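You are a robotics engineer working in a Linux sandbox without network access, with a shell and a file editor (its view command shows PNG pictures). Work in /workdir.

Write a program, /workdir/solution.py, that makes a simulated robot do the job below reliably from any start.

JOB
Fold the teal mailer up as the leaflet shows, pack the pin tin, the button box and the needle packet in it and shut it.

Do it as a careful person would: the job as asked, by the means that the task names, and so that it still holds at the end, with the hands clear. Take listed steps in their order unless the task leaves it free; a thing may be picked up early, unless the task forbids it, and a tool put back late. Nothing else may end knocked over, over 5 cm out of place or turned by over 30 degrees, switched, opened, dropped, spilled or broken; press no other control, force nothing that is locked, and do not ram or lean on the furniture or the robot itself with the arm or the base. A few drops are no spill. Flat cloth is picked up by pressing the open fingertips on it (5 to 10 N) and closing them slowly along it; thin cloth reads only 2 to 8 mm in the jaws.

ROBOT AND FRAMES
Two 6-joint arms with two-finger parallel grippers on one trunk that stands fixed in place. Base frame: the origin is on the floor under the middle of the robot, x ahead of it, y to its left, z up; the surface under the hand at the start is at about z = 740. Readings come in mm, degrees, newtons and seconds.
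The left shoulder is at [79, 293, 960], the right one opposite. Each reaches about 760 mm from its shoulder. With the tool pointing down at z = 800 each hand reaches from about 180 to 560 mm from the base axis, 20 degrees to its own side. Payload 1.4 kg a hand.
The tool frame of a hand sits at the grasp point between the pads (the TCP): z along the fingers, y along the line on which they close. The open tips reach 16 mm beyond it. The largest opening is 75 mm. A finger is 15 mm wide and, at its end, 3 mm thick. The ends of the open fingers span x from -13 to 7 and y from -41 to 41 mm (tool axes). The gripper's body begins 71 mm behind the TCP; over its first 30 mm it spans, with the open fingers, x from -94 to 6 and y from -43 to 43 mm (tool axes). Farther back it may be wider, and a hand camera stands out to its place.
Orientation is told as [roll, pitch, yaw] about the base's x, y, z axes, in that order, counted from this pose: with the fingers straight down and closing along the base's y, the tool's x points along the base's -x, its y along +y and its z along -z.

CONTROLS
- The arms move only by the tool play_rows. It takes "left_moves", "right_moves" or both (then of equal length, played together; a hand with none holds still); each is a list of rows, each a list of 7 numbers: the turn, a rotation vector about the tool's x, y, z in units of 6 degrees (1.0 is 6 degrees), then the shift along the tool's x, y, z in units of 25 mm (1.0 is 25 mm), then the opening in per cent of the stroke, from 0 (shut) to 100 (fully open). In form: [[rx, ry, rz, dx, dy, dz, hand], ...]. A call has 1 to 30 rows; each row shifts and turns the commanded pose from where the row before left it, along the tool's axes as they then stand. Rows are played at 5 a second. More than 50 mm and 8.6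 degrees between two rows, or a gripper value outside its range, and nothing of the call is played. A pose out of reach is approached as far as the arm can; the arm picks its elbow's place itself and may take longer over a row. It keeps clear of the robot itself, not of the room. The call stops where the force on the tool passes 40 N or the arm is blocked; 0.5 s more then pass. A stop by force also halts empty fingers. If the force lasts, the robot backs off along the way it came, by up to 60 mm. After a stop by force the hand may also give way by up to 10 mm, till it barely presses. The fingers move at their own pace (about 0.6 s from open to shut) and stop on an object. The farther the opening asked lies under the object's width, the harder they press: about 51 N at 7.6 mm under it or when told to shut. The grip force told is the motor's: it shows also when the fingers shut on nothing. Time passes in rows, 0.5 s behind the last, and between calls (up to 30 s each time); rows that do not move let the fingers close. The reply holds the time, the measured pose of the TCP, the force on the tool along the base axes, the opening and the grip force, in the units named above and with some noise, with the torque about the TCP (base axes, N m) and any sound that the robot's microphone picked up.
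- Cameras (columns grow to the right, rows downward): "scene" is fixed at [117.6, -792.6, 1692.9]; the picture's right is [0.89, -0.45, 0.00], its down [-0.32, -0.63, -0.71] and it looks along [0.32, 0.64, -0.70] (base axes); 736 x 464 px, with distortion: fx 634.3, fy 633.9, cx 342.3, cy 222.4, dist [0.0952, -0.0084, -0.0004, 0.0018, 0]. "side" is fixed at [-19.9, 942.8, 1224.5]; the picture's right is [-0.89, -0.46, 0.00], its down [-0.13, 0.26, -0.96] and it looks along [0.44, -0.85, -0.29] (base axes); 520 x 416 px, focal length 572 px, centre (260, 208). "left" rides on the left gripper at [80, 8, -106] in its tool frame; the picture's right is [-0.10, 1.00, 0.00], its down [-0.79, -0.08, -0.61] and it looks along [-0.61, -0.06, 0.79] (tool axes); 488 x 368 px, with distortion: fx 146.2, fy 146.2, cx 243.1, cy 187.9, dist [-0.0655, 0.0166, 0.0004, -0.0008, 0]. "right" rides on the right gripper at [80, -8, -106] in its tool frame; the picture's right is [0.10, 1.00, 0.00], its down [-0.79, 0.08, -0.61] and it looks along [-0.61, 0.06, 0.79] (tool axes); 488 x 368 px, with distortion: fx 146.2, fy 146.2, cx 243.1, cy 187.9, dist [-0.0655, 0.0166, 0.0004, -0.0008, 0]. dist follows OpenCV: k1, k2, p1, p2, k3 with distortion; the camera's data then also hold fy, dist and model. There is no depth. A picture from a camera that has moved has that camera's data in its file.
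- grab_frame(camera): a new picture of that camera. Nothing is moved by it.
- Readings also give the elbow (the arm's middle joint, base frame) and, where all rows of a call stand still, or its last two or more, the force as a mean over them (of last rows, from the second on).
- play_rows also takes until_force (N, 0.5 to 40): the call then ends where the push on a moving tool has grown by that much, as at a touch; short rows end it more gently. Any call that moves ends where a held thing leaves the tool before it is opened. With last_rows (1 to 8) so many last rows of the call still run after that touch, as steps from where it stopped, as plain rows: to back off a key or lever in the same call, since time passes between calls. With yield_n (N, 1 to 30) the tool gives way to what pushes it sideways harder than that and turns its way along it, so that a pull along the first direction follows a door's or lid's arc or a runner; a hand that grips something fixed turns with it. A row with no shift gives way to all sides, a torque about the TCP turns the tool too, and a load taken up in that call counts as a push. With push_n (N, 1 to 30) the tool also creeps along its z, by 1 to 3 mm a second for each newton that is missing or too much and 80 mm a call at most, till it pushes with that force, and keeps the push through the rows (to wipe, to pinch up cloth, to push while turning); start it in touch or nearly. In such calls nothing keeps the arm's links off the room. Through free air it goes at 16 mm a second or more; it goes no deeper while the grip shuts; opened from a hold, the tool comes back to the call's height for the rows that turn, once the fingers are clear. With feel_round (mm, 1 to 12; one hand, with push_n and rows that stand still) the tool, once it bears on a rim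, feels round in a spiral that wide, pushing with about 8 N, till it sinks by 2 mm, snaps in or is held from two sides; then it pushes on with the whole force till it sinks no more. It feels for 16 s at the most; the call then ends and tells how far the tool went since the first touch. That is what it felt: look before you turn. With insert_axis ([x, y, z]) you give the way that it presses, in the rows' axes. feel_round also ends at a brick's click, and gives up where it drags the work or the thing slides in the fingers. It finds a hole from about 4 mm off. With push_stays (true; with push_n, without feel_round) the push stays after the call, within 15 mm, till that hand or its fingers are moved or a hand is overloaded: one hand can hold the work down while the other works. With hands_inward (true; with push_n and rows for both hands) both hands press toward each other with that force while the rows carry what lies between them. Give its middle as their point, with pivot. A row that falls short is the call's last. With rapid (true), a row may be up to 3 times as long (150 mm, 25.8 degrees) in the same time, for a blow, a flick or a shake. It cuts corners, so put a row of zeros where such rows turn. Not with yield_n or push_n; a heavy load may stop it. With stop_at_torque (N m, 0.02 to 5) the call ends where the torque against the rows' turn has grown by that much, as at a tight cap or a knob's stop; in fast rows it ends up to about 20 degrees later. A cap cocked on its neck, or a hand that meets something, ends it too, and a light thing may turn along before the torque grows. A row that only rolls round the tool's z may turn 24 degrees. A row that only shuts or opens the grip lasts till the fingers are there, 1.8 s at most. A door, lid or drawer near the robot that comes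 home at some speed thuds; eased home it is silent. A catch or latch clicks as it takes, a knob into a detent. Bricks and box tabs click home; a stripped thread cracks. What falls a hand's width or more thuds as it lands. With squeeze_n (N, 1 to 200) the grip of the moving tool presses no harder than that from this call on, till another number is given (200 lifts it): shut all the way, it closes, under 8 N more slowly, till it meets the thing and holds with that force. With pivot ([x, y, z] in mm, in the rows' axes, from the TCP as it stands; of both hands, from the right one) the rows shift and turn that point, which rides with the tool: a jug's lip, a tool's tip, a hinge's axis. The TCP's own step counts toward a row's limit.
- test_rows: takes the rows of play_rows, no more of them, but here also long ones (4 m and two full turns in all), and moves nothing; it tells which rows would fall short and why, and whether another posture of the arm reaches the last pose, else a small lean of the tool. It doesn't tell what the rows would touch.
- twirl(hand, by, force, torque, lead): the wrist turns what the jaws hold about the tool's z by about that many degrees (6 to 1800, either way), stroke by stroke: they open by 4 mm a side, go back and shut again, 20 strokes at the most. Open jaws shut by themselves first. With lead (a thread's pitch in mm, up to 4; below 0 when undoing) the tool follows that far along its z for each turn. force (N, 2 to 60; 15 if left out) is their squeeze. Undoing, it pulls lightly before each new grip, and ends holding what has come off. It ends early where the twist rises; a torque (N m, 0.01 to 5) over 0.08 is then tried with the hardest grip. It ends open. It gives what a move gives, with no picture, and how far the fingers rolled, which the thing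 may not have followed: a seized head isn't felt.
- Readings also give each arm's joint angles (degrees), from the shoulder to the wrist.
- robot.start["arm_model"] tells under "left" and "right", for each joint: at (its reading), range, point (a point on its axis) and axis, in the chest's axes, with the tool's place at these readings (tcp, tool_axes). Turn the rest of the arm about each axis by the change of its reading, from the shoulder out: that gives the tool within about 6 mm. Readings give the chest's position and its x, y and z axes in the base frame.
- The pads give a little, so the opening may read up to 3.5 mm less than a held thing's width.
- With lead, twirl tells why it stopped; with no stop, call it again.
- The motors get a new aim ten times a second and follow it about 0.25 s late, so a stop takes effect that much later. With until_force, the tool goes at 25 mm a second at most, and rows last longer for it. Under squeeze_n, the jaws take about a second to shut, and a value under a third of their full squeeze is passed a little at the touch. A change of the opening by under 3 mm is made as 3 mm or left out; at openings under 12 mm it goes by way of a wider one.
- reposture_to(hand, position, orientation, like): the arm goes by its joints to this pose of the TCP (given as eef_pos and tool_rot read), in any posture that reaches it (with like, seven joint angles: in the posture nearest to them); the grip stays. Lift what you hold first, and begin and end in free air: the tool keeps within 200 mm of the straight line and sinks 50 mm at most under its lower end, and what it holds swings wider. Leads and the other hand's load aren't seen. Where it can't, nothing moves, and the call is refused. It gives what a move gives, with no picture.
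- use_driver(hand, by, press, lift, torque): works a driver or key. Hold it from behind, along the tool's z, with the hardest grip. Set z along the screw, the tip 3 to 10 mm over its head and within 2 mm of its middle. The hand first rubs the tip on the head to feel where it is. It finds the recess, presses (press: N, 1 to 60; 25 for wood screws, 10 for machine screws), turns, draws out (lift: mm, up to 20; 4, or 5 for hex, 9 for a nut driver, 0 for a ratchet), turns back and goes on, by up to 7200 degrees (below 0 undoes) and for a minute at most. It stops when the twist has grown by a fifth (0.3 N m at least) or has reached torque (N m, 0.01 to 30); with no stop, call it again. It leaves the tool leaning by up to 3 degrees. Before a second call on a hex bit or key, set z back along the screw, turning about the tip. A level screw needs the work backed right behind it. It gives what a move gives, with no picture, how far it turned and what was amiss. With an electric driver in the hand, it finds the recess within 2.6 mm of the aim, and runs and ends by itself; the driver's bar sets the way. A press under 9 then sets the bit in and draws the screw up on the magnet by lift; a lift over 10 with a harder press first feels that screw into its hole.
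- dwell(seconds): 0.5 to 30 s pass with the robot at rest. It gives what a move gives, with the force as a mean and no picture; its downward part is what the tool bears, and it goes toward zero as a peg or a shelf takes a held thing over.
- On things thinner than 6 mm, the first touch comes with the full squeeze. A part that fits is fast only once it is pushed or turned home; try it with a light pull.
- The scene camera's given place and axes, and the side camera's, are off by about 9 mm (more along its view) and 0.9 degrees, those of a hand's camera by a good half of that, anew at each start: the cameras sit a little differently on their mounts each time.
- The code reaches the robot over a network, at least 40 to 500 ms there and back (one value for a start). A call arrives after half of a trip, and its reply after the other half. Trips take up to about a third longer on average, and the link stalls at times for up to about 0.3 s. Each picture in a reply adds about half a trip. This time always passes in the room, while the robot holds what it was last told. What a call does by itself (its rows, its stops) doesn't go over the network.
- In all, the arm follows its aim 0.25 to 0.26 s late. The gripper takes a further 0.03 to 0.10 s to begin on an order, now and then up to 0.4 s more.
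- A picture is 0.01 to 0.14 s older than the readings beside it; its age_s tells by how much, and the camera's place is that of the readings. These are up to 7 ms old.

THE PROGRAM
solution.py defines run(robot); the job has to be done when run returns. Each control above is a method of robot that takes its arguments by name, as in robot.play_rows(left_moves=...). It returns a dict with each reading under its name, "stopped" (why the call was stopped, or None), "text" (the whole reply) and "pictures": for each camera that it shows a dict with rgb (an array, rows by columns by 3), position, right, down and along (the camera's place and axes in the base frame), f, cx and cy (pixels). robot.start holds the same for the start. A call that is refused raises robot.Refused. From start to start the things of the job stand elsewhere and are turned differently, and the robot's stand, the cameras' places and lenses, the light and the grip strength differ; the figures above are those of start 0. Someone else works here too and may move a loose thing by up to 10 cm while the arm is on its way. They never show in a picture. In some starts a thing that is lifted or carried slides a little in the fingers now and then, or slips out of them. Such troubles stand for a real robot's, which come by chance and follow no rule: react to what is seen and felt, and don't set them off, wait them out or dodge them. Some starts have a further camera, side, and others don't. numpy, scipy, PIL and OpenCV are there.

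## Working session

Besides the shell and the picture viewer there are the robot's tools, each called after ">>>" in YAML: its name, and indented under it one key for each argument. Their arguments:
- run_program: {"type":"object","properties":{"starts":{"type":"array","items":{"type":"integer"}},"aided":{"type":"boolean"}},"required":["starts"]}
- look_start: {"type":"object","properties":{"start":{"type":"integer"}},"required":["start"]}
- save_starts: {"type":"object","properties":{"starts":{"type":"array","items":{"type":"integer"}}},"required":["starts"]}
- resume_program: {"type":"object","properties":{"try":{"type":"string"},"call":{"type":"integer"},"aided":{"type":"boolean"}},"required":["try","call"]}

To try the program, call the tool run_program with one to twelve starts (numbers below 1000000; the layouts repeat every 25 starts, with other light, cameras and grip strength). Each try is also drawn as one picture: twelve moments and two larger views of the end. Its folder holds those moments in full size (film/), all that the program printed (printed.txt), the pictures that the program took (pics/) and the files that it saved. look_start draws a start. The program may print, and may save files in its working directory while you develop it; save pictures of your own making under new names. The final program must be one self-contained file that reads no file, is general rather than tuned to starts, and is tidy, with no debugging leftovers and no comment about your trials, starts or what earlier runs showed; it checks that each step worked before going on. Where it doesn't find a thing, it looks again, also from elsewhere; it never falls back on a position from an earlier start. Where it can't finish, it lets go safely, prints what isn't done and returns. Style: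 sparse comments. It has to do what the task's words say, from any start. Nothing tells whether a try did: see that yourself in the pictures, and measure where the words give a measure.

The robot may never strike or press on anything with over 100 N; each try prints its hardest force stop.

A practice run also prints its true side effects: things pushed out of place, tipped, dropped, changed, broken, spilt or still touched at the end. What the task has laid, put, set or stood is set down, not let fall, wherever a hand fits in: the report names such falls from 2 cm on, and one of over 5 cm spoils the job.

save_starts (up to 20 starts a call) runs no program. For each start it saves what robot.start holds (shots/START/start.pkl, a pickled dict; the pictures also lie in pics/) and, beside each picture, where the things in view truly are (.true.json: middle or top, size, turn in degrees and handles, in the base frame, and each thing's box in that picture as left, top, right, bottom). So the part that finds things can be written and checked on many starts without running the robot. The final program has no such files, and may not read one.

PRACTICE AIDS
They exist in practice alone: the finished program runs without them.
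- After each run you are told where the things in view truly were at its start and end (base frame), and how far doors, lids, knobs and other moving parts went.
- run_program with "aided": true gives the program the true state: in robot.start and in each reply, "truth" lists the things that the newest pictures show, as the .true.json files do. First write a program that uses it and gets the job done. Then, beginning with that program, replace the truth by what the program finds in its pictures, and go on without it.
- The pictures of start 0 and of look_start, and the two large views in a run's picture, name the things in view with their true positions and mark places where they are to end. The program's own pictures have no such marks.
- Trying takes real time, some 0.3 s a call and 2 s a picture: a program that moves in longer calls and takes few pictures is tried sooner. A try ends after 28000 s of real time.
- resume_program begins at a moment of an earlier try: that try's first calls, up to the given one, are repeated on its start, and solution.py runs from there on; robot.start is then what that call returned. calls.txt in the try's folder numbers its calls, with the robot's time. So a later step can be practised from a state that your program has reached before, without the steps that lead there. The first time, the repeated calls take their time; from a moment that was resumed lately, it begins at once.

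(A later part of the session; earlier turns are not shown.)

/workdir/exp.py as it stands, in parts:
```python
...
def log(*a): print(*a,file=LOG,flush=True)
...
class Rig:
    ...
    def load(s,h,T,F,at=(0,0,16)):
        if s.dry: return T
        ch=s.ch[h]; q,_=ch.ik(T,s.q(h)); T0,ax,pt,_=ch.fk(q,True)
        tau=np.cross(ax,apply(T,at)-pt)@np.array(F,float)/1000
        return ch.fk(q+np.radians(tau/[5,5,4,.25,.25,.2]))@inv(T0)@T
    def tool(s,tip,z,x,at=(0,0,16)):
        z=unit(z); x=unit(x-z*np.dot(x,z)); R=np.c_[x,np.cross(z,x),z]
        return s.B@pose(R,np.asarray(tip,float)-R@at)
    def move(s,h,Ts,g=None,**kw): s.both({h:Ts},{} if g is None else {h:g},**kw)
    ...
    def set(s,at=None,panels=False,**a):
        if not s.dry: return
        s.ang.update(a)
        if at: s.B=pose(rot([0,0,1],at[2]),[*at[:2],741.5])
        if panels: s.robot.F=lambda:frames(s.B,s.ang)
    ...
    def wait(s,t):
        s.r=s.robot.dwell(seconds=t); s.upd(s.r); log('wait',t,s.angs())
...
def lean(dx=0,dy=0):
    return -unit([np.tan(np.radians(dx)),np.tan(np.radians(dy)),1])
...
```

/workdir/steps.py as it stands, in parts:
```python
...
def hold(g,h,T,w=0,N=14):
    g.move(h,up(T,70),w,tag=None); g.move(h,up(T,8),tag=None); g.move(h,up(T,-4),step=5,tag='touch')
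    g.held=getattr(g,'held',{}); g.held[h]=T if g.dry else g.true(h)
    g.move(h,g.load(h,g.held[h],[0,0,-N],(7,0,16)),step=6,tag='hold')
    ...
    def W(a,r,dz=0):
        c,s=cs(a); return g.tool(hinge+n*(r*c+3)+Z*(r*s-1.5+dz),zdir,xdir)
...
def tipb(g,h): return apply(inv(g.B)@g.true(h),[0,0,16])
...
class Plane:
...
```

```bash
cd /workdir; cat kin.py; cat exp.py; cat steps.py; cat solution.py
```

```text
import numpy as np
from scipy.spatial.transform import Rotation as Rot
DOWN=np.diag([-1.,1.,-1.])
def rv(v): return Rot.from_rotvec(v).as_matrix()
def rot(axis,deg):
    a=np.asarray(axis,float); return rv(a/np.linalg.norm(a)*np.radians(deg))
def logr(R): return Rot.from_matrix(R).as_rotvec()
def pose(R,p):
    T=np.eye(4); T[:3,:3]=R; T[:3,3]=p; return T
def inv(T): return pose(T[:3,:3].T,-T[:3,:3].T@T[:3,3])
def rpy(a): return Rot.from_euler('xyz',a,degrees=True).as_matrix()@DOWN
def to_rpy(R): return Rot.from_matrix(R@DOWN).as_euler('xyz',degrees=True)
def read_pose(r,h): return pose(rpy(r[h+'_tool_rot']),r[h+'_eef_pos'])
J=[0,1,3,4,5,6]
class Chain:
    def __init__(s,start,h):
        m=start['arm_model'][h]
        s.q0=np.radians(np.array(m['at'])[J]); s.lim=np.radians(np.array(m['range'])[J])
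        s.pt=np.array(m['point'])[J]+[0,0,960.]; s.ax=np.array(m['axis'])[J]; s.ax/=np.linalg.norm(s.ax,axis=1)[:,None]
        u,_,v=np.linalg.svd(np.array(m['tool_axes']).T)
        s.T0=pose(u@v,np.array(m['tcp'])+[0,0,960.])
        s.K=[np.array([[0,-a[2],a[1]],[a[2],0,-a[0]],[-a[1],a[0],0]]) for a in s.ax]
        s.K2=[k@k for k in s.K]
    def fk(s,q,full=False):
        R=np.eye(3); p=np.zeros(3); ax=[];pt=[];Ts=[]
        for i in range(6):
            ax.append(R@s.ax[i]); pt.append(R@s.pt[i]+p)
            d=q[i]-s.q0[i]; Ri=np.eye(3)+np.sin(d)*s.K[i]+(1-np.cos(d))*s.K2[i]
            p=p+R@(s.pt[i]-Ri@s.pt[i]); R=R@Ri
            if full: Ts.append(pose(R,p))
        T=pose(R,p)@s.T0
        return (T,np.array(ax),np.array(pt),Ts) if full else T
    def ik(s,T,q=None,n=40):
        q=s.q0.copy() if q is None else q.copy()
        for _ in range(n):
            F,ax,pt,_=s.fk(q,True)
            e=np.r_[T[:3,3]-F[:3,3],200*logr(T[:3,:3]@F[:3,:3].T)]
            if np.linalg.norm(e)<0.05: break
            Jm=np.c_[np.cross(ax,F[:3,3]-pt),200*ax].T
            dq=Jm.T@np.linalg.solve(Jm@Jm.T+25*np.eye(6),e)
            dq*=min(1,0.4/np.abs(dq).max())
            q=np.clip(q+dq,s.lim[:,0],s.lim[:,1])
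        return q,np.linalg.norm(e)
    def margin(s,q): return np.degrees(np.minimum(q-s.lim[:,0],s.lim[:,1]-q)).min()
def interp(A,B,t):
    return pose(A[:3,:3]@rv(t*logr(A[:3,:3].T@B[:3,:3])),A[:3,3]+t*(B[:3,3]-A[:3,3]))
def row(A,B,g):
    D=inv(A)@B
    return [*map(float,np.degrees(logr(D[:3,:3]))/6),*map(float,D[:3,3]/25),float(g)]
import sys,pickle; sys.path.insert(0,'/workdir/tmp')
from vis import *
np.set_printoptions(precision=1,suppress=True,linewidth=220)
LOG=open('log.txt','w')
def log(*a): print(*a,file=LOG,flush=True)
def unit(v): v=np.asarray(v,float); return v/np.linalg.norm(v)
SHORT={'front wall':'front','back wall':'back','lid':'lid','tuck flap':'tuck'}
for s_,S_ in(('left','L'),('right','R')): SHORT.update({s_+' front ear':'fear'+S_,s_+' back ear':'bear'+S_,s_+' outer wall':'outer'+S_,s_+' wall top':'top'+S_,s_+' inner wall':'inner'+S_,s_+' lid wing':'wing'+S_})
DUMP=[]
class Abort(Exception): pass
def guarded(f):
    def run(robot):
        try: f(robot)
        except Abort: pass
        pickle.dump(DUMP,open('dump.pkl','wb'))
    return run
class Rig:
    def __init__(s,robot,start=None):
        x=[t for t in robot.start['truth'] if t['name']=='teal mailer'][0]['centre'][0]
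        s.start=start=start or min({4:412,7:447,16:381}.items(),key=lambda k:abs(k[1]-x))[0]
        s.robot=robot; s.r=robot.start; s.H=('left','right'); s.n=0
        st=pickle.load(open(f'/workdir/shots/{start}/start.pkl','rb'))
        s.ch={h:Chain(st,h) for h in s.H}; s.cmd={h:read_pose(s.r,h) for h in s.H}; s.g={h:100 if s.r[h+'_gripper_width']>70 else 0 for h in s.H}
        c=pickle.load(open('/workdir/tmp/cal0.pkl','rb')); s.cal={h:c[start,h] for h in s.H}
        s.dry=robot.dry is True
        if s.dry: s.cal={h:np.zeros(12) for h in s.H}
        s.ang={}; s.upd(s.r); s.aim={h:s.true(h) for h in s.H}
    def upd(s,r):
        for t in r.get('truth',[]):
            if t['name']=='teal mailer': s.B=pose(rot([0,0,1],t['yaw']),[*t['centre'][:2],741.5]); s.m=t
            elif t['name'][12:] in SHORT: s.ang[SHORT[t['name'][12:]]]=t['now']
    def q(s,h): return np.radians(np.array(s.r[h+'_joint angles'])[J])
    def true(s,h):
        q=s.q(h); return s.ch[h].fk(q+np.radians(s.cal[h][6:]))@inv(s.ch[h].fk(q))@read_pose(s.r,h)
    def tocmd(s,h,T):
        q,e=s.ch[h].ik(T,s.q(h))
        return s.ch[h].fk(q-np.radians(s.cal[h][6:]))@inv(s.ch[h].fk(q))@T
    def load(s,h,T,F,at=(0,0,16)):
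        if s.dry: return T
        ch=s.ch[h]; q,_=ch.ik(T,s.q(h)); T0,ax,pt,_=ch.fk(q,True)
        tau=np.cross(ax,apply(T,at)-pt)@np.array(F,float)/1000
        return ch.fk(q+np.radians(tau/[5,5,4,.25,.25,.2]))@inv(T0)@T
    def tool(s,tip,z,x,at=(0,0,16)):
        z=unit(z); x=unit(x-z*np.dot(x,z)); R=np.c_[x,np.cross(z,x),z]
        return s.B@pose(R,np.asarray(tip,float)-R@at)
    def move(s,h,Ts,g=None,**kw): s.both({h:Ts},{} if g is None else {h:g},**kw)
    def both(s,P,G={},step=20,tag='',rest=1,soft=False,**kw):
        P={h:[T] if isinstance(T,np.ndarray) else T for h,T in P.items()}; rows={h:[] for h in P}; N=len(next(iter(P.values())))
        W={h:(list(G[h]) if np.ndim(G[h]) else [G[h]]*N) if h in G else [s.g[h]]*N for h in P}
        for h in P:
            if h in G and not np.ndim(G[h]): s.g[h]=G[h]
        for k in range(N):
            C={h:s.tocmd(h,P[h][k]) for h in P}
            n=int(max(max(np.linalg.norm(C[h][:3,3]-s.cmd[h][:3,3])/step,np.degrees(np.linalg.norm(logr(s.cmd[h][:3,:3].T@C[h][:3,:3])))/min(8,step*.7)) for h in P))+1
            for h in P:
                Q=[interp(s.cmd[h],C[h],i/n) for i in range(n+1)]; rows[h]+=[row(Q[i],Q[i+1],s.g[h]+(W[h][k]-s.g[h])*(i+1)/n) for i in range(n)]; s.cmd[h]=C[h]; s.g[h]=W[h][k]
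        for h in P: rows[h]+=[[0]*6+[s.g[h]]]*rest; s.aim[h]=P[h][-1]
        stop=None
        for i in range(0,len(rows[h]),30):
            s.r=s.robot.play_rows(**{h+'_moves':rows[h][i:i+30] for h in P},**kw); s.upd(s.r)
            if s.dry and s.robot.bad: f=sys._getframe(1); f=f.f_back if f.f_code.co_name=='move' else f; print('line',f.f_lineno,tag,s.robot.bad)
            if s.r['stopped'] or 'short' in s.r['text']:
                stop=str(s.r['stopped'])+str([l for l in s.r['text'].split('\n') if 'short' in l]); log('  STOP',stop[:230])
                for h in P: s.cmd[h]=read_pose(s.r,h)
                break
        if not stop and not s.dry: DUMP.append({h:(s.cmd[h].copy(),s.r[h+'_joint angles'],s.r[h+'_contact_force'],s.r[h+'_wrist_torque'],read_pose(s.r,h),tag,rest) for h in s.H})
        f=lambda v:','.join(f'{x:.0f}' for x in v)
        if tag is not None or stop:
            out=[]
            for h in P:
                T=inv(s.B)@s.true(h); A=inv(s.B)@P[h][-1]
                out+=[h[0],f(apply(A,[0,0,16])),'d',f(apply(T,[0,0,16])-apply(A,[0,0,16])),'F',f(s.B[:3,:3].T@s.r[h+'_contact_force']),f"w{s.r[h+'_gripper_width']}/{s.r[h+'_finger_force']:.0f}" if .5<s.r[h+'_gripper_width']<70 else '']
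            snd=[l[:80] for l in s.r['text'].split('\n') if 'sound' in l or 'hear' in l or 'click' in l]
            m=[int(v) for v in (*s.m['centre'][:2],s.m['yaw'],s.m['tilt'])]; mm=f(m) if m!=getattr(s,'lastm',None) else ''; s.lastm=m
            log(tag,*out,snd or '',s.angs(),mm)
        if stop and not soft: raise Abort
    def pic(s,c):
        r=s.robot.grab_frame(camera=c); s.upd(r); return r['pictures'][c]
    def set(s,at=None,panels=False,**a):
        if not s.dry: return
        s.ang.update(a)
        if at: s.B=pose(rot([0,0,1],at[2]),[*at[:2],741.5])
        if panels: s.robot.F=lambda:frames(s.B,s.ang)
    def angs(s):
        last=getattr(s,'last',{}); out={k:v for k,v in s.ang.items() if abs(v-last.get(k,0))>0.7}; s.last={**last,**out}
        return ' '.join(f'{k}={v:.0f}' for k,v in out.items())
    def wait(s,t):
        s.r=s.robot.dwell(seconds=t); s.upd(s.r); log('wait',t,s.angs())
D=np.array([0,0,-1.]); X=np.array([1.,0,0]); Y=np.array([0,1.,0]); Z=-D
def lean(dx=0,dy=0):
    return -unit([np.tan(np.radians(dx)),np.tan(np.radians(dy)),1])
def cs(a): return np.cos(np.radians(a)),np.sin(np.radians(a))
def up(T,z): return pose(np.eye(3),[0,0,z])@T
def place(x,y,yaw): return pose(rot(Z,yaw),[x,y,741.5])
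def wtool(tip,z,x,at=(0,0,16)):
    z=unit(z); x=unit(x-z*np.dot(x,z)); R=np.c_[x,np.cross(z,x),z]
    return pose(R,np.asarray(tip,float)-R@at)
from exp import *
SG={'left':1,'right':-1}
def drag(g,to,depth):
    B0=g.B.copy(); B1=place(*to); Bm=interp(B0,B1,.5)
    L={h:np.array([0,20,1.5])+Bm[:3,:3].T@[0,90*SG[h],0] for h in SG}
    V={h:unit(apply(B1,L[h])-apply(B0,L[h]))*10 for h in SG}
    def P(t,dz): return {h:wtool(apply(interp(B0,B1,t),L[h])+Z*dz,lean(V[h][0]-12,V[h][1]+(18 if h=='left' else -8)),-X) for h in SG}
    g.both(P(0,70),{h:0 for h in SG},tag=None); g.both(P(0,8),tag=None); g.both(P(0,-depth),step=4,tag='press')
    Q=[P(t,-depth) for t in np.linspace(.1,1,10)]
    g.both({h:[q[h] for q in Q] for h in SG},step=10,tag='drag')
    g.both(P(1,12),step=6,tag=None); g.both(P(1,100),tag='dragged'); g.set(at=to)
def hold(g,h,T,w=0,N=14):
    g.move(h,up(T,70),w,tag=None); g.move(h,up(T,8),tag=None); g.move(h,up(T,-4),step=5,tag='touch')
    g.held=getattr(g,'held',{}); g.held[h]=T if g.dry else g.true(h)
    g.move(h,g.load(h,g.held[h],[0,0,-N],(7,0,16)),step=6,tag='hold')
def release(g,h,z=90):
    g.move(h,g.held[h],step=6,rest=0,tag=None); g.move(h,up(g.held[h],z),tag=None)
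def lift(g,h,key,hinge,n,L,zdir,xdir,angs,pre):
    hinge=np.array(hinge,float); n=np.array(n,float)
    def W(a,r,dz=0):
        c,s=cs(a); return g.tool(hinge+n*(r*c+3)+Z*(r*s-1.5+dz),zdir,xdir)
    for k in range(3):
        g.move(h,W(0,L+5,40),0,tag=None); g.move(h,W(0,L+5,8),0,tag=None); g.move(h,W(0,L+5,-4),0,step=4,tag='land')
        g.move(h,[W(0,L-pre,-3),W(0,L-pre,0)],0,step=3,rest=0,tag='pre')
        g.move(h,[W(a,L-pre) for a in angs],0,step=12,rest=0,tag='arc')
        g.move(h,W(angs[-1],L+20,5),0,step=12,tag='off')
        if g.ang.get(key,9)>5: break
def tipb(g,h): return apply(inv(g.B)@g.true(h),[0,0,16])
def chain_end(Ls,angs):
    a=np.radians(np.cumsum(angs)); return np.array([np.cos(a)@Ls,np.sin(a)@Ls]),a[-1]
class Plane:
    def __init__(s,g,hinge,n,xdir,side=0): s.side=side; s.g=g; s.o=np.array(hinge,float); s.n=np.array(n,float); s.x=xdir
    def __call__(s,u,z,ln,at=(7,0,16)):
        c,sn=cs(ln); return s.g.tool(s.o+s.n*u+Z*z,-Z*c-s.n*sn,s.x,(0,0,0))@pose(rot(Y,-s.side),[0,0,0])@pose(np.eye(3),-np.array(at))
    def uz(s,h): p=tipb(s.g,h)-s.o; return np.array([p@s.n,p[2]])
def raise_edge(g,h,W,Ls,path,pre):
    L=sum(Ls)+3; n=g.B[:3,:3]@W.n
    g.move(h,W(L+6,40,0),0,tag=None); g.move(h,W(L+6,6,0),0,tag=None); g.move(h,W(L+6,-5.5,0),0,step=4,tag='land')
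    g.move(h,[g.load(h,W(L,z,0),-n*pre) for z in(-4.5,-1)],0,step=3,rest=0,tag='pre')
    Ts=[]
    for angs,ln in path:
        (u,z),a=chain_end(Ls,angs); f=pre*np.interp(np.degrees(a),[25,60],[1,.35])
        Ts.append(g.load(h,W(u+3,z-1.5,ln),-f*(n*np.cos(a)+Z*np.sin(a)*.5)))
    g.move(h,Ts,0,step=12,rest=0,tag='arc')
def on_wall(b,r=44): c,s=cs(b); return r*c+4*s,r*s-4*c
def push_wall(g,h,W,arc,b,ln,wait=8):
    g.move(h,[W(*on_wall(a),l) for a,l in arc],0,step=10,tag='push')
    want=np.array(on_wall(b)); aim=want.copy(); c,s=cs(b); n=np.array([-s,c])
    for k in range(4):
        g.move(h,W(*aim,ln),0,step=6,tag='over')
        e=(want-W.uz(h))@n
        if e<1 or g.dry: break
        aim+=n*e
    g.wait(wait)
def on_lid(W,b,lam,s=76,dz=0):
    (u,z),_=chain_end([55,s],[b,lam-b]); return W(u,z+dz,90-lam)
def grip_lid(g,h,W):
    b=5; lam=19
    def P(s):
        (u,z),_=chain_end([55,76],[b,lam-b]); e=max(lam,27); c,sn=cs(e); return W(u+c*s,z+sn*s,90-e)
    g.move(h,P(85),66,tag=None); g.move(h,P(0),step=12,tag='around'); g.move(h,P(0),0,rest=4,tag='grip')
    return b,lam
def fold_back(g,h,W,b0,lam0,b,lam=60):
    g.move(h,[on_lid(W,x,np.interp(x,[b0,70],[max(lam0,27),lam]),dz=-1) for x in np.linspace(b0+10,135,9)],step=10,tag='fold')
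    aim=b
    for k in range(4):
        g.move(h,on_lid(W,b,lam,76-(aim-b)*np.radians(55)),step=5,tag='over')
        c,s=cs(lam); H=W.uz(h)-76*np.array([c,s]); got=180-np.degrees(np.arcsin(H[1]/55)); log('  got',round(got,1),H)
        if b-got<1 or g.dry: break
        aim+=b-got
    g.wait(8)
def home(g,h): g.move(h,wtool([330,230*SG[h],930],D,-X),tag=None)
def carry(g,h,to):
    W=Plane(g,[0,46.5,0],Y,X,28); g.move(h,[on_lid(W,100,60),on_lid(W,110,85)],step=12,tag='upright')
    B0=g.B.copy(); L=inv(B0)@g.aim[h]
    g.move(h,[interp(B0,place(*to),t)@L for t in np.linspace(.1,1,10)],step=12,tag='carry'); g.set(at=to)
    g.move(h,g.aim[h],100,rest=4,tag='open'); g.move(h,g.aim[h]@pose(np.eye(3),[0,0,-85]),tag='up')
import sys; sys.path.insert(0,'/workdir')
from steps import *
START=16
@guarded
def run(robot):
    g=Rig(robot,START); g.set(at=(371,-52,-96)); g.set(back=82,lid=-42,panels=True)
    g.move('right',g.tool([70,-120,100],lean(20,0),X),0,tag='look')
    hold(g,'left',g.tool([-30,18,1.5],lean(-38,-4),-X,(7,0,16)))
    W=Plane(g,[36,-46.5,0],-Y,X,28)
    raise_edge(g,'right',W,[55],[([a],l) for a,l in((10,5),(20,15),(32,28),(45,35),(60,35))],4.5)
    if g.ang.get('front',99)<10 and not g.dry: return
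    push_wall(g,'right',W,[(75,35),(95,35),(115,33),(130,32)],147,30)
    g.move('right',[W(*on_wall(120),32),W(*on_wall(90),35),W(40,70,35)],step=10,tag='off'); g.wait(1)
```

```bash
cd /workdir; cat vis.py; cat geo.py; cat dry.py; cat lg; cat tools.py
```

```text
import numpy as np, cv2
from kin import *
TH=1.5
def _arc(cx,cy,r,a0,a1,n): return [(cx+r*np.cos(a),cy+r*np.sin(a)) for a in np.radians(np.linspace(a0,a1,n))]
def _mirror(p,sx=1,sy=1): return [(sx*x,sy*y) for x,y in p]
def _sym(p): return list(p)+_mirror(p,-1)[::-1]
def make_panels():
    P={}
    P['base']=(None,(0,0),(1,0),_sym([(78.3,-46.5),(78.3,46.5)]))
    P['front']=('base',(0,-46.5),(-1,0),_sym(_arc(0,-101.5,10.6,90,0,5)+[(75,-101.5),(75,-46.5)]))
    P['back']=('base',(0,46.5),(1,0),_sym([(75,46.5),(75,101.5)]))
    P['lid']=('back',(0,101.5),(1,0),_sym([(67,101.5),(67,191.3)]))
    P['tuck']=('lid',(0,191.3),(1,0),_sym([(62.5,191.3)]+_arc(40.5,218,22,0,90,6)))
    ear=[(75,50),(114,50),(117.2,53.5),(117.2,83.5),(92,98.6),(75,99.2)]
    wing=[(67,103.5),(80,107),(95,118.5),(105,129),(113,143),(113,169),(67,185)]
    for s,n in ((-1,'L'),(1,'R')):
        P['fear'+n]=('front',(75*s,0),(0,-s),_mirror(ear,s,-1))
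        P['bear'+n]=('back',(75*s,0),(0,-s),_mirror(ear,s))
        P['outer'+n]=('base',(78.3*s,0),(0,-s),_mirror([(78.3,-48),(133.4,-48),(133.4,48),(78.3,48)],s))
        P['top'+n]=('outer'+n,(133.4*s,0),(0,-s),_mirror([(133.4,-43.9),(140.2,-43.9),(140.2,43.9),(133.4,43.9)],s))
        P['inner'+n]=('top'+n,(140.2*s,0),(0,-s),_mirror([(140.2,-43.9),(193,-41),(193,41),(140.2,43.9)],s))
        P['wing'+n]=('lid',(67*s,0),(0,-s),_mirror(wing,s))
    out={}
    for n,(par,pt,ax,poly) in P.items():
        poly=np.array(poly,float); poly=poly[np.linalg.norm(poly-np.roll(poly,1,0),axis=1)>1e-6]
        if cv2.contourArea(poly.astype(np.float32),True)<0: poly=poly[::-1]
        out[n]=dict(parent=par,pt=np.array([*pt,0.]),ax=np.array([*ax,0.]),poly=poly)
    return out
PAN=make_panels(); NAMES=list(PAN); HINGES=NAMES[1:]
def frames(B,ang):
    F={'base':B}
    for n in HINGES:
        p=PAN[n]; R=rot(p['ax'],ang.get(n,0.)); F[n]=F[p['parent']]@pose(R,p['pt']-R@p['pt'])
    return F
def inside(poly,xy):
    a=poly; b=np.roll(poly,-1,0); x=xy[:,:1]; y=xy[:,1:2]
    c=((a[:,1]>y)!=(b[:,1]>y))&(x<a[:,0]+(y-a[:,1])*(b[:,0]-a[:,0])/(b[:,1]-a[:,1]+1e-12))
    return c.sum(1)%2==1
def edge_samples(step=5):
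    pts=[];nrm=[];own=[];seg=[]
    for i,n in enumerate(NAMES):
        poly=PAN[n]['poly']
        for j,(a,b) in enumerate(zip(poly,np.roll(poly,-1,0))):
            L=np.linalg.norm(b-a); k=max(1,int(L/step)); d=(b-a)/L; o=np.array([d[1],-d[0]])
            p=a+np.outer((np.arange(k)+.5)/k,b-a)
            free=np.ones(k,bool)
            for m in NAMES:
                if m!=n and (PAN[m]['parent']==n or PAN[n]['parent']==m): free&=~inside(PAN[m]['poly'],p+0.5*o)
            for x in p[free]: pts.append([*x,0]); nrm.append([*o,0]); own.append(i); seg.append(j)
    return np.array(pts),np.array(nrm),np.array(own),np.array(seg)
EP,EN,EO,ES=edge_samples()
def cam_pose(p):
    u,_,v=np.linalg.svd(np.c_[p['right'],p['down'],p['along']]); return pose(u@v,p['position'])
def to_px(p,X):
    z=np.maximum(X[...,2],1e-3); x=X[...,0]/z; y=X[...,1]/z
    if 'dist' in p:
        k1,k2,p1,p2,k3=p['dist']; r=np.minimum(x*x+y*y,9); g=1+k1*r+k2*r*r+k3*r**3
        x,y=x*g+2*p1*x*y+p2*(r+2*x*x), y*g+p1*(r+2*y*y)+2*p2*x*y
    return np.stack([p['f']*x+p['cx'],p.get('fy',p['f'])*y+p['cy']],-1)
def apply(T,X): return np.asarray(X,float)@T[:3,:3].T+T[:3,3]
def proj(p,C,X): return to_px(p,apply(inv(C),X))
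def sample(im,uv):
    uv=uv.astype(np.float32); return cv2.remap(im,uv[...,0],uv[...,1],cv2.INTER_LINEAR,borderMode=cv2.BORDER_REPLICATE)
def draw(p,C,F,s=2,col=(255,255,0)):
    im=cv2.resize(p['rgb'],None,fx=s,fy=s,interpolation=cv2.INTER_CUBIC)
    for n in NAMES:
        poly=PAN[n]['poly']; side=np.sign(apply(inv(F[n]),C[:3,3])[2])
        pts=np.concatenate([np.linspace(a,b,6,endpoint=False) for a,b in zip(poly,np.roll(poly,-1,0))])
        X=apply(inv(C)@F[n],np.c_[pts,np.full(len(pts),TH*side)]); uv=(to_px(p,X)+.5)*s-.5
        for i in range(len(uv)):
            j=(i+1)%len(uv)
            if min(X[i,2],X[j,2])>10 and np.abs(uv[[i,j]]).max()<4000: cv2.line(im,tuple((uv[i]*8).astype(int)),tuple((uv[j]*8).astype(int)),col,1,cv2.LINE_AA,3)
    return im
from vis import *
from scipy.spatial.distance import cdist
LIM=np.array([[-148,173],[-88,118],[2,175],[-88,88],[2,178],[-118,118.]])
SG={'left':1,'right':-1}
def aik(h,T):
    s=SG[h]; x,z=T[:3,0]*[1,s,1],T[:3,2]*[1,s,1]
    W=T[:3,3]*[1,s,1]-44*x-166.3*z-[60,300,960]
    a=np.arctan2(W[1],W[0]); er=np.array([np.cos(a),np.sin(a),0]); n=np.array([-er[1],er[0],0])
    p=np.arctan2(-z[2],z@er); u=er*np.cos(p)-np.array([0,0,np.sin(p)])
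    P=W-74*u-20*er; r,hh=P@er,P[2]; d=np.hypot(r,hh); L1,L2=264,252.24
    over=max(0,d-(L1+L2-.01)); d-=over
    q2=np.pi/2-np.arctan2(hh,r)-np.arccos(np.clip((L1*L1+d*d-L2*L2)/(2*L1*d),-1,1))
    q3=np.pi-np.arccos(np.clip((L1*L1+L2*L2-d*d)/(2*L1*L2),-1,1))+np.arctan2(60,245)
    q4=p-q2-q3+np.pi/2; q5=np.pi/2+np.arcsin(z@n)
    x0=np.cross(n,u); y0=np.cross(z,x0); q6=-np.arctan2(x@y0,x@x0)
    q=np.degrees([-a,q2,q3,q4,q5,q6])
    m=np.minimum(q-LIM[:,0],LIM[:,1]-q); m[2]=min(m[2],q[2]-24)-over
    E=np.array([60,300,960])+20*er
    pts=np.array([E,E+L1*(er*np.sin(q2)+[0,0,np.cos(q2)]),E+P,W+[60,300,960],W+[60,300,960]-50*x0])*[1,s,1]
    return q,m,pts
def finger_pts(w):
    out=[]
    for hgt,x0,t in ((0,-8,3),(6,-11,3),(12,-17,3.5),(21,-26,5),(28,-33,7),(34,-40,9),(42,-52,12),(50,-68,16),(59,-88,21),(66,-92,23),(76,-92,23)):
        for x in np.linspace(x0,7,2+int((7-x0)/7)):
            for s in(-1,1):
                for y in (0,t): out.append([x,s*(w/2+y),16-hgt,0])
    return out
def hand(w):
    o=finger_pts(w)
    o+=[[x,y,z,0] for x in np.linspace(-94,6,11) for y in np.linspace(-43,43,9) for z in(-71,-85) if abs(y)>40 or x<-90 or x>5]
    o+=[[-44,0,z,30] for z in range(-100,-170,-12)]
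    o+=[[x,0,-106,6] for x in range(-10,80,10)]+[[80,0,-108,18]]
    return np.array(o,float)
def arm(h,T,w):
    q,m,P=aik(h,T); H=hand(w); S=[np.c_[apply(T,H[:,:3]),H[:,3]]]
    for i,r in ((0,38),(1,35),(2,36),(3,42)):
        S.append(np.c_[np.linspace(P[i],P[i+1],10),np.full(10,r)])
    return np.vstack(S)
def gap(A,B):
    d=cdist(A[:,:3],B[:,:3])-A[:,3:]-B[:,3]; i,j=np.unravel_index(d.argmin(),d.shape); return d[i,j],i,j
def part(i):
    n=len(finger_pts(0)); N=len(hand(0))
    return 'finger' if i<n else 'rail' if i<N-16 else 'motor' if i<N-10 else 'cam' if i<N else ['upper','fore','wrist','j5'][(i-N)//10]
def panel_gap(S,F):
    out={}
    for n in NAMES:
        X=apply(inv(F[n]),S[:,:3]); a=PAN[n]['poly']; b=np.roll(a,-1,0)-a
        v=X[:,None,:2]-a; t=np.clip((v*b).sum(-1)/(b*b).sum(-1),0,1); e=np.linalg.norm(v-t[...,None]*b,axis=-1).min(1)
        e=np.where(inside(a,X[:,:2]),0,e); d=np.hypot(e,np.maximum(np.abs(X[:,2])-1.5,0))-S[:,3]
        out[n]=(d.min(),int(d.argmin()))
    return out
if __name__=='__main__':
    from tools import load
    for h in SG:
        c=Chain(load(0),h); q=np.array([20,50,80,40,60,-70.]); print(aik(h,c.fk(np.radians(q)))[0])
import sys,os,pickle,importlib.util
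sys.path.insert(0,'/workdir')
from geo import *
from tools import load,truth
class Fake:
    class Refused(Exception): pass
    dry=True
    def __init__(s,n):
        s.start=load(n); s.tr=truth(n); s.start['truth']=list(s.tr.values()); s.T={h:read_pose(s.start,h) for h in SG}; s.w={h:75 for h in SG}; s.n=0
    def reply(s):
        r={'stopped':None,'text':'','truth':[],'pictures':s.start['pictures'],'t':0}
        for h,T in s.T.items():
            q=aik(h,T)[0]; r.update({h+'_eef_pos':T[:3,3],h+'_tool_rot':to_rpy(T[:3,:3]),h+'_joint angles':np.insert(q,2,0),h+'_gripper_width':s.w[h],h+'_finger_force':0,h+'_contact_force':np.zeros(3)})
        return r
    def play_rows(s,left_moves=None,right_moves=None,**kw):
        M={h:m for h,m in(('left',left_moves),('right',right_moves)) if m}; s.n+=1; bad={}
        def note(k,v,lim,x=''):
            if v<lim and v<bad.get(k,(1e9,))[0]: bad[k]=(v,x)
        for i in range(len(next(iter(M.values())))):
            for h,m in M.items():
                r=np.array(m[i]); s.T[h]=s.T[h]@pose(rv(np.radians(r[:3]*6)),r[3:6]*25); s.w[h]=r[6]*.75
            S={h:arm(h,s.T[h],s.w[h]) for h in SG}
            d,a,b=gap(S['left'],S['right']); note('arms',d,12,part(a)+'/'+part(b))
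            for h in M:
                m=aik(h,s.T[h])[1]; note(h+' ik',m.min(),5,f'j{m.argmin()+1}')
                A=np.r_[S[h][:-40],S[h][-28:]]; q=np.c_[A[:,0]-160,A[:,2]-865]
                note(h+' platform',(np.linalg.norm(np.maximum(q,0),axis=1)+np.minimum(q.max(1),0)-A[:,3]).min(),8)
                z=S[h][40:,2]-S[h][40:,3]-740; j=z.argmin()+40; note(h+' table',z.min(),5 if j>120 else -99,part(j))
                if hasattr(s,'F'):
                    for n,(d,j) in panel_gap(S[h][:-20],s.F()).items(): note(h[0]+'-'+n,d,3,part(j)+f'@{16-hand(0)[j,2]:.0f}' if part(j)=='finger' else part(j))
        s.bad=' '.join(f'[{k} {v:.0f} {x}]' for k,(v,x) in bad.items())
        return s.reply()
    def dwell(s,seconds): return s.reply()
    def grab_frame(s,camera): return s.reply()
if __name__=='__main__':
    os.chdir('/workdir/tmp')
    sp=importlib.util.spec_from_file_location('sol',sys.argv[2] if len(sys.argv)>2 else '/workdir/solution.py'); m=importlib.util.module_from_spec(sp); sp.loader.exec_module(m)
    m.run(Fake(int(sys.argv[1])))
#!/bin/bash
for d in $(ls -d /workdir/runs/* | tail -${1:-1}); do echo "== $(basename $d) $(tail -1 $d/calls.txt | cut -c1-14)"; head -${2:-60} $d/log.txt | sed 's/  */ /g' | cut -c1-240; done
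import pickle, json, numpy as np, cv2
def load(s): return pickle.load(open(f'/workdir/shots/{s}/start.pkl','rb'))
def truth(s):
    out={}
    for c in ['scene','left','right','side']:
        try:
            for t in json.load(open(f'/workdir/shots/{s}/pics/000_{c}.true.json'))['things']: out[t['name']]=t
        except FileNotFoundError: pass
    return out
def save(name,rgb): cv2.imwrite('/workdir/tmp/'+name, rgb[...,::-1])
def project(p,P):
    P=np.asarray(P,float); d=P-p['position']
    x=d@p['right']; y=d@p['down']; z=d@p['along']
    x=x/z;y=y/z
    if 'dist' in p:
        k1,k2,p1,p2,k3=p['dist']; r=x*x+y*y; g=1+k1*r+k2*r*r+k3*r**3
        x,y=x*g+2*p1*x*y+p2*(r+2*x*x), y*g+p1*(r+2*y*y)+2*p2*x*y
    return np.stack([p['f']*x+p['cx'],p.get('fy',p['f'])*y+p['cy']],-1)
def rect(p,c,yaw,xr=(-220,220),yr=(-130,260),s=3,z=743):
    xs=np.arange(xr[0],xr[1],1/s); ys=np.arange(yr[1],yr[0],-1/s)
    X,Y=np.meshgrid(xs,ys); a=np.radians(yaw)
    P=np.stack([c[0]+X*np.cos(a)-Y*np.sin(a),c[1]+X*np.sin(a)+Y*np.cos(a),X*0+z],-1)
    uv=project(p,P).astype(np.float32)
    return cv2.remap(p['rgb'],uv[...,0],uv[...,1],cv2.INTER_CUBIC)
```

View /workdir/start0/pics/000_scene.png

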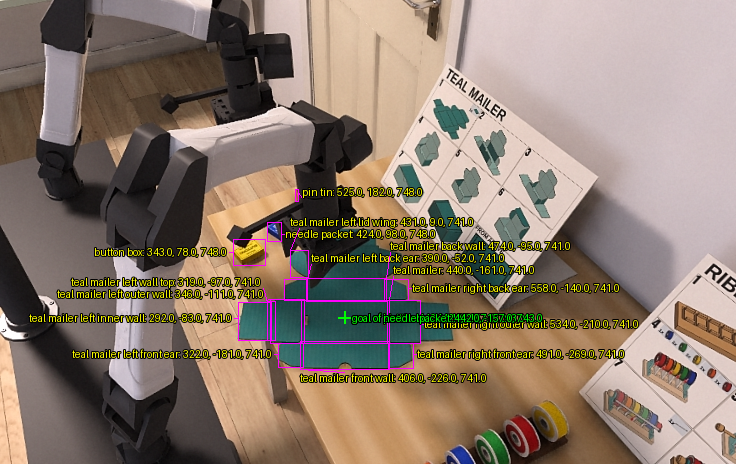

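View /workdir/tmp/leaf.png

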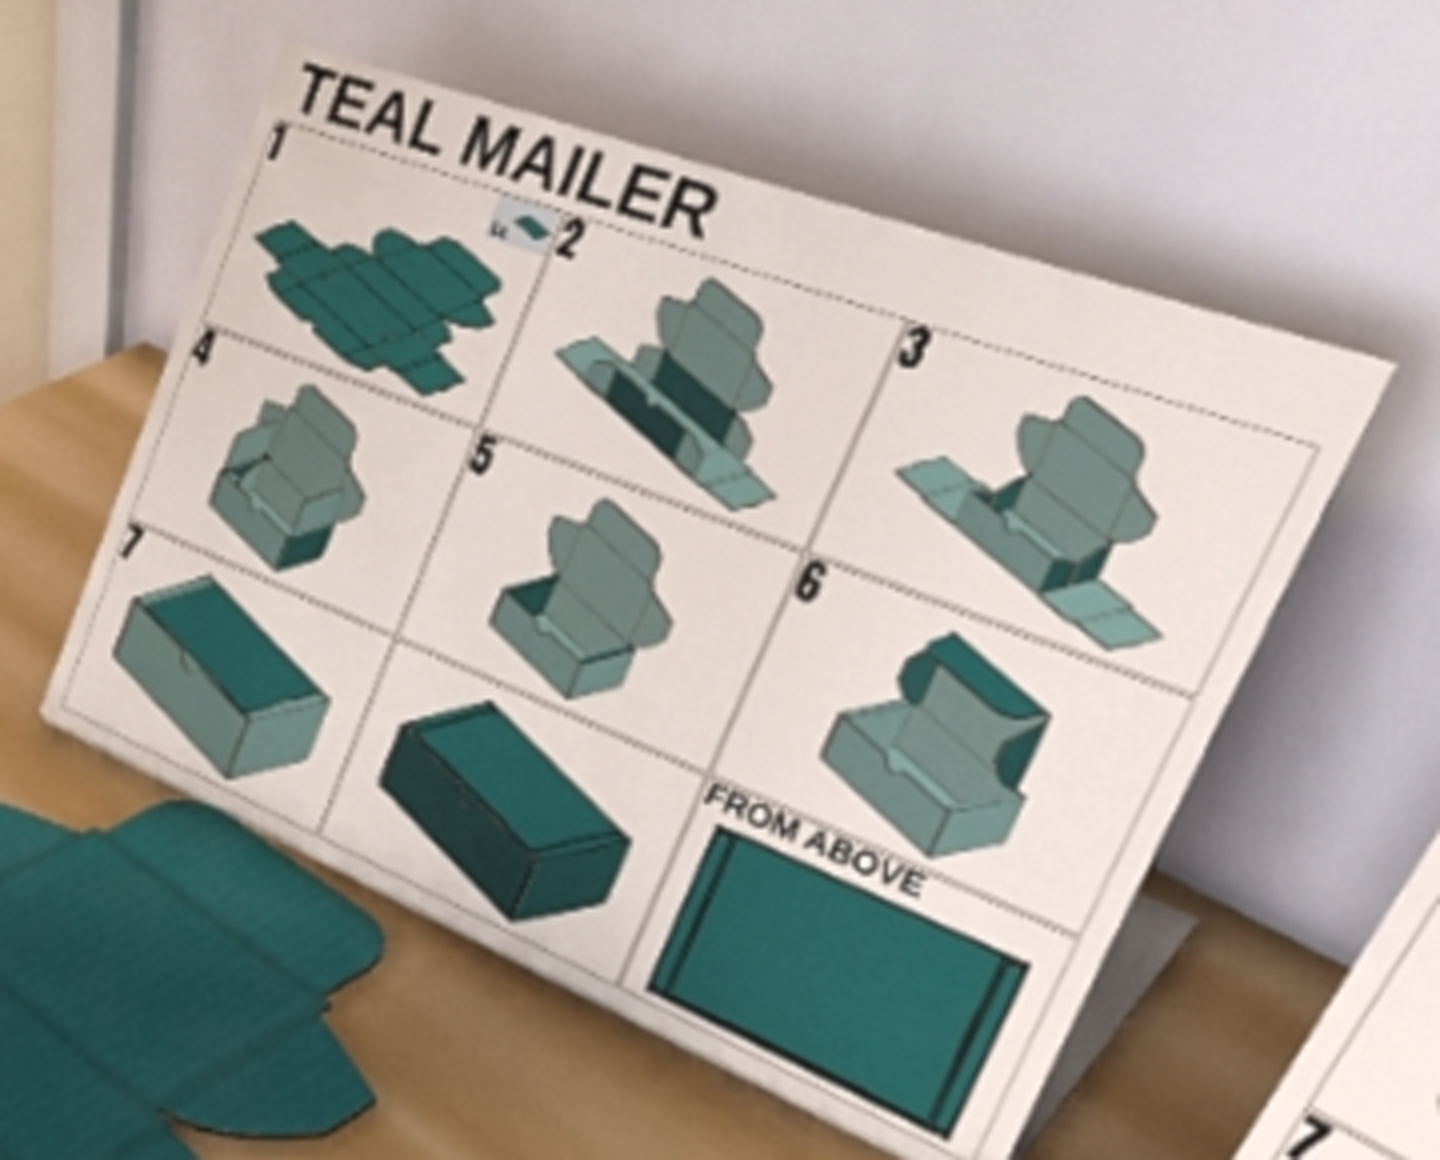

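```bash
cd /workdir; ./lg 2; ls runs/033_start16 runs/033_start16/film; cat shots/0/pics/000_scene.true.json | head -c 3000
```

```text
== 032_start16 57 131.8 s pla
look r 70,-120,100 d 0,-0,0 F -0,-0,0 front=1 bearR=-12 back=82 fearL=1 lid=-41 371,-51,-96,0
touch l -24,18,2 d -2,0,3 F 0,-1,3 bearL=-12 
hold l -49,-3,-16 d 19,19,18 F -0,0,14 
land r 30,-111,-2 d 1,2,-1 F 1,-0,1 
pre r 28,-97,2 d 1,-7,-2 F -0,-2,-2 front=2 371,-51,-95,0
arc r 30,-75,42 d 2,1,-1 F 0,0,-1 front=1 
== 033_start16 57 132.6 s pla
look r 70,-120,100 d 0,-0,0 F -0,-0,0 front=1 bearR=-12 back=82 fearL=1 lid=-41 371,-51,-96,0
touch l -24,18,2 d -2,0,3 F 1,-0,3 bearL=-12 
hold l -49,-3,-16 d 19,18,18 F 1,1,12 
land r 30,-111,-2 d 1,2,-1 F -1,-0,0 
pre r 22,-86,7 d 6,-16,-4 F 1,-5,-2 front=5 back=82 371,-51,-95,0
arc r 29,-81,49 d 1,0,-0 F 0,0,-1 front=0 back=81 lid=-42 373,-52,-94,0
runs/033_start16:
calls.txt
dump.pkl
film
film.png
log.txt
printed.txt
solution.py

runs/033_start16/film:
00_110s.png
01_110s.png
02_117s.png
03_117s.png
04_117s.png
05_124s.png
06_124s.png
07_133s.png
08_133s.png
09_133s.png
10_133s.png
11_133s.png
{"time_s": 0.0, "things": [{"name": "teal mailer", "centre": [440.0, -161.0, 741.0], "size": [156.0, 93.0, 3.0], "yaw": -28.0, "tilt": 0, "foot_top_z": [740.0, 743.0], "box": [301, 300, 389, 343]}, {"name": "pin tin", "centre": [525.0, 182.0, 748.0], "size": [56.0, 34.0, 16.0], "yaw": -11.0, "tilt": 0, "foot_top_z": [740.0, 756.0], "box": [295, 189, 298, 201]}, {"name": "teal mailer inside", "top": [442.0, -157.0, 743.0], "size": [112.0, 66.0], "yaw": -28.0}, {"name": "button box", "centre": [343.0, 78.0, 748.0], "size": [52.0, 34.0, 16.0], "yaw": -169.0, "tilt": 0, "foot_top_z": [740.0, 756.0], "box": [233, 239, 265, 265]}, {"name": "needle packet", "centre": [424.0, 98.0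, 748.0], "size": [62.0, 26.0, 16.0], "yaw": 112.0, "tilt": 0, "foot_top_z": [740.0, 756.0], "box": [267, 222, 281, 241]}, {"name": "teal mailer left front ear", "centre": [322.0, -181.0, 741.0], "handles": [[311.0, -171.0, 741.0]], "moves": "turns", "axis": [0.46, 0.89, 0.0], "pivot": [339.0, -192.0, 741.0], "now": -0.0, "shut_open": [90.0, 0.0], "box": [278, 343, 303, 367]}, {"name": "teal mailer left outer wall", "centre": [346.0, -111.0, 741.0], "moves": "turns", "axis": [0.46, 0.89, 0.0], "pivot": [371.0, -124.0, 741.0], "now": -0.0, "shut_open": [90.0, 0.0], "box": [270, 299, 304, 343]}, {"name": "teal mailer front wall", "centre": [406.0, -226.0, 741.0], "moves": "turns", "axis": [-0.89, 0.46, 0.0], "pivot": [418.0, -202.0, 741.0], "now": 0.0, "shut_open": [90.0, 0.0], "box": [300, 341, 389, 369]}, {"name": "teal mailer left wall top", "centre": [319.0, -97.0, 741.0], "moves": "turns", "axis": [0.46, 0.89, 0.0], "pivot": [322.0, -99.0, 741.0], "now": -0.0, "shut_open": [90.0, 0.0], "box": [267, 301, 275, 340]}, {"name": "teal mailer left inner wall", "centre": [292.0, -83.0, 741.0], "handles": [[275.0, -74.0, 741.0]], "moves": "turns", "axis": [0.46, 0.89, 0.0], "pivot": [316.0, -96.0, 741.0], "now": -0.0, "shut_open": [90.0, 0.0], "box": [238, 302, 271, 340]}, {"name": "teal mailer left back ear", "centre": [390.0, -52.0, 741.0], "handles": [[375.0, -49.0, 741.0]], "moves": "turns", "axis": [0.46, 0.89, 0.0], "pivot": [408.0, -60.0, 741.0], "now": 0.0, "shut_open": [90.0, 0.0], "box": [284, 279, 307, 300]}, {"name": "teal mailer back wall", "centre": [474.0, -95.0, 741.0], "moves": "turns", "axis": [0.89, -0.46, 0.0], "pivot": [462.0, -119.0, 741.0], "now": -0.0, "shut_open": [90.0, 0.0], "box": [306, 278, 386, 301]}, {"name": "teal mailer right front ear", "centre":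 [491.0, -269.0, 741.0], "handles": [[505.0, -272.0, 741.0]], "moves": "turns", "axis": [-0.46, -0.89, 0.0], "pivot": [472.0, -262.0, 741.0], "now": -0.0, "shut_open": [90.0, 0.0], "box": [388, 343, 413, 368]}, {"name": "teal mailer left lid wing", "centre": [431.0, 9.0, 741.0], "handles": [[419.0, 26.0, 741.0]], "moves": "turns", "axis": [0.46, 0.89, 0.0], "pivot": [448.0, -1.0, 741.0], "now": 0.0, "shut_open": [90.0, 0.0], "box": [290, 250, 308, 277]}, {"name": "teal mailer right outer wall", "centre": [534
```

View /workdir/runs/033_start16/film.png

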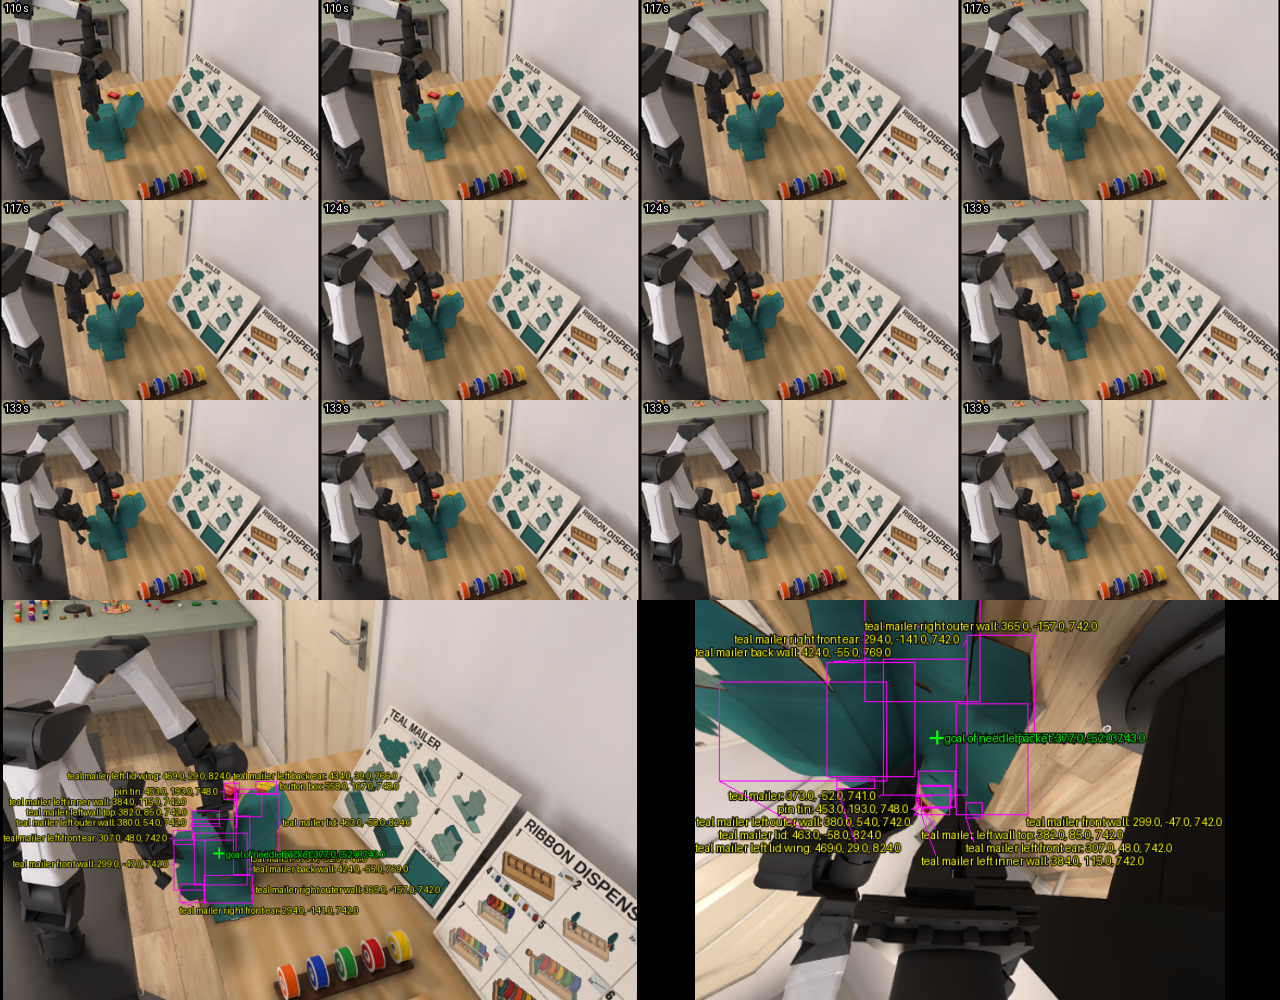

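```bash
cd /workdir; cat > solution.py <<'E'
import sys; sys.path.insert(0,'/workdir')
from steps import *
START=16
@guarded
def run(robot):
    g=Rig(robot,START); g.set(at=(383,-87,-164))
    hold(g,'right',g.tool([0,25,1.5],lean(10,30),Y,(7,0,16)))
    h='left'; W=Plane(g,[30,-46.5,0],-Y,X,0); n=g.B[:3,:3]@W.n; A=(0,0,16); L=58
    def P(u,z,f=0,ln=0): return g.load(h,W(u,z,ln,A),-n*f)
    g.move(h,P(L+6,40),0,tag=None); g.move(h,P(L+6,6),0,tag=None); g.move(h,P(L+6,-5.5),0,step=4,tag='land')
    g.move(h,P(L,-6,4),step=4,tag='pre')
    for z in(-3,0,3,6,9):
        g.move(h,P(L,z,4),step=4,rest=0,tag=f'z{z}'); log('   front',g.ang['front'],g.r['t'])
        g.wait(1); log('   front',g.ang['front'],g.r['t'],tipb(g,h))
E
python3 dry.py 16; cat runs/030_start16/solution.py; sed -n 28,40p runs/030_start16/calls.txt | cut -c1-100
```

```text
import sys; sys.path.insert(0,'/workdir')
from steps import *
START=16
@guarded
def run(robot):
    g=Rig(robot,START); g.set(at=(385,-85,-160))
    g.move('right',g.tool([0,200,110],D,X),0,tag=None); g.pic('right')
    hold(g,'left',g.tool([0,-25,1.5],lean(0,-28),-Y),depth=8); g.pic('right')
    W=Plane(g,[0,46.5,0],Y,X,28); Ls=[55,89.8,48.7]
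    raise_edge(g,'right',W,Ls,[(np.array([.48,.39,.13])*t,l) for t,l in((8,8),(18,22),(30,35),(45,45),(60,48),(75,48))],8)
    g.move('right',[W(150,125,48),W(195,85,52),W(225,75,55)],step=14,tag='off'); 
    b,lam=grip_lid(g,'right',W)
    fold_back(g,'right',W,b,lam,147)
    g.move('right',[on_lid(W,x,l) for x,l in((130,58),(110,50),(88,38))],step=10,tag='back')
    g.move('right',g.aim['right'],50,rest=3,tag='open'); g.wait(2)
28 66.4 s play_rows
29 68.2 s play_rows
30 69.5 s play_rows
31 70.8 s play_rows
32 79.6 s dwell
33 82.5 s play_rows
34 84.3 s play_rows
35 87.0 s dwell
```

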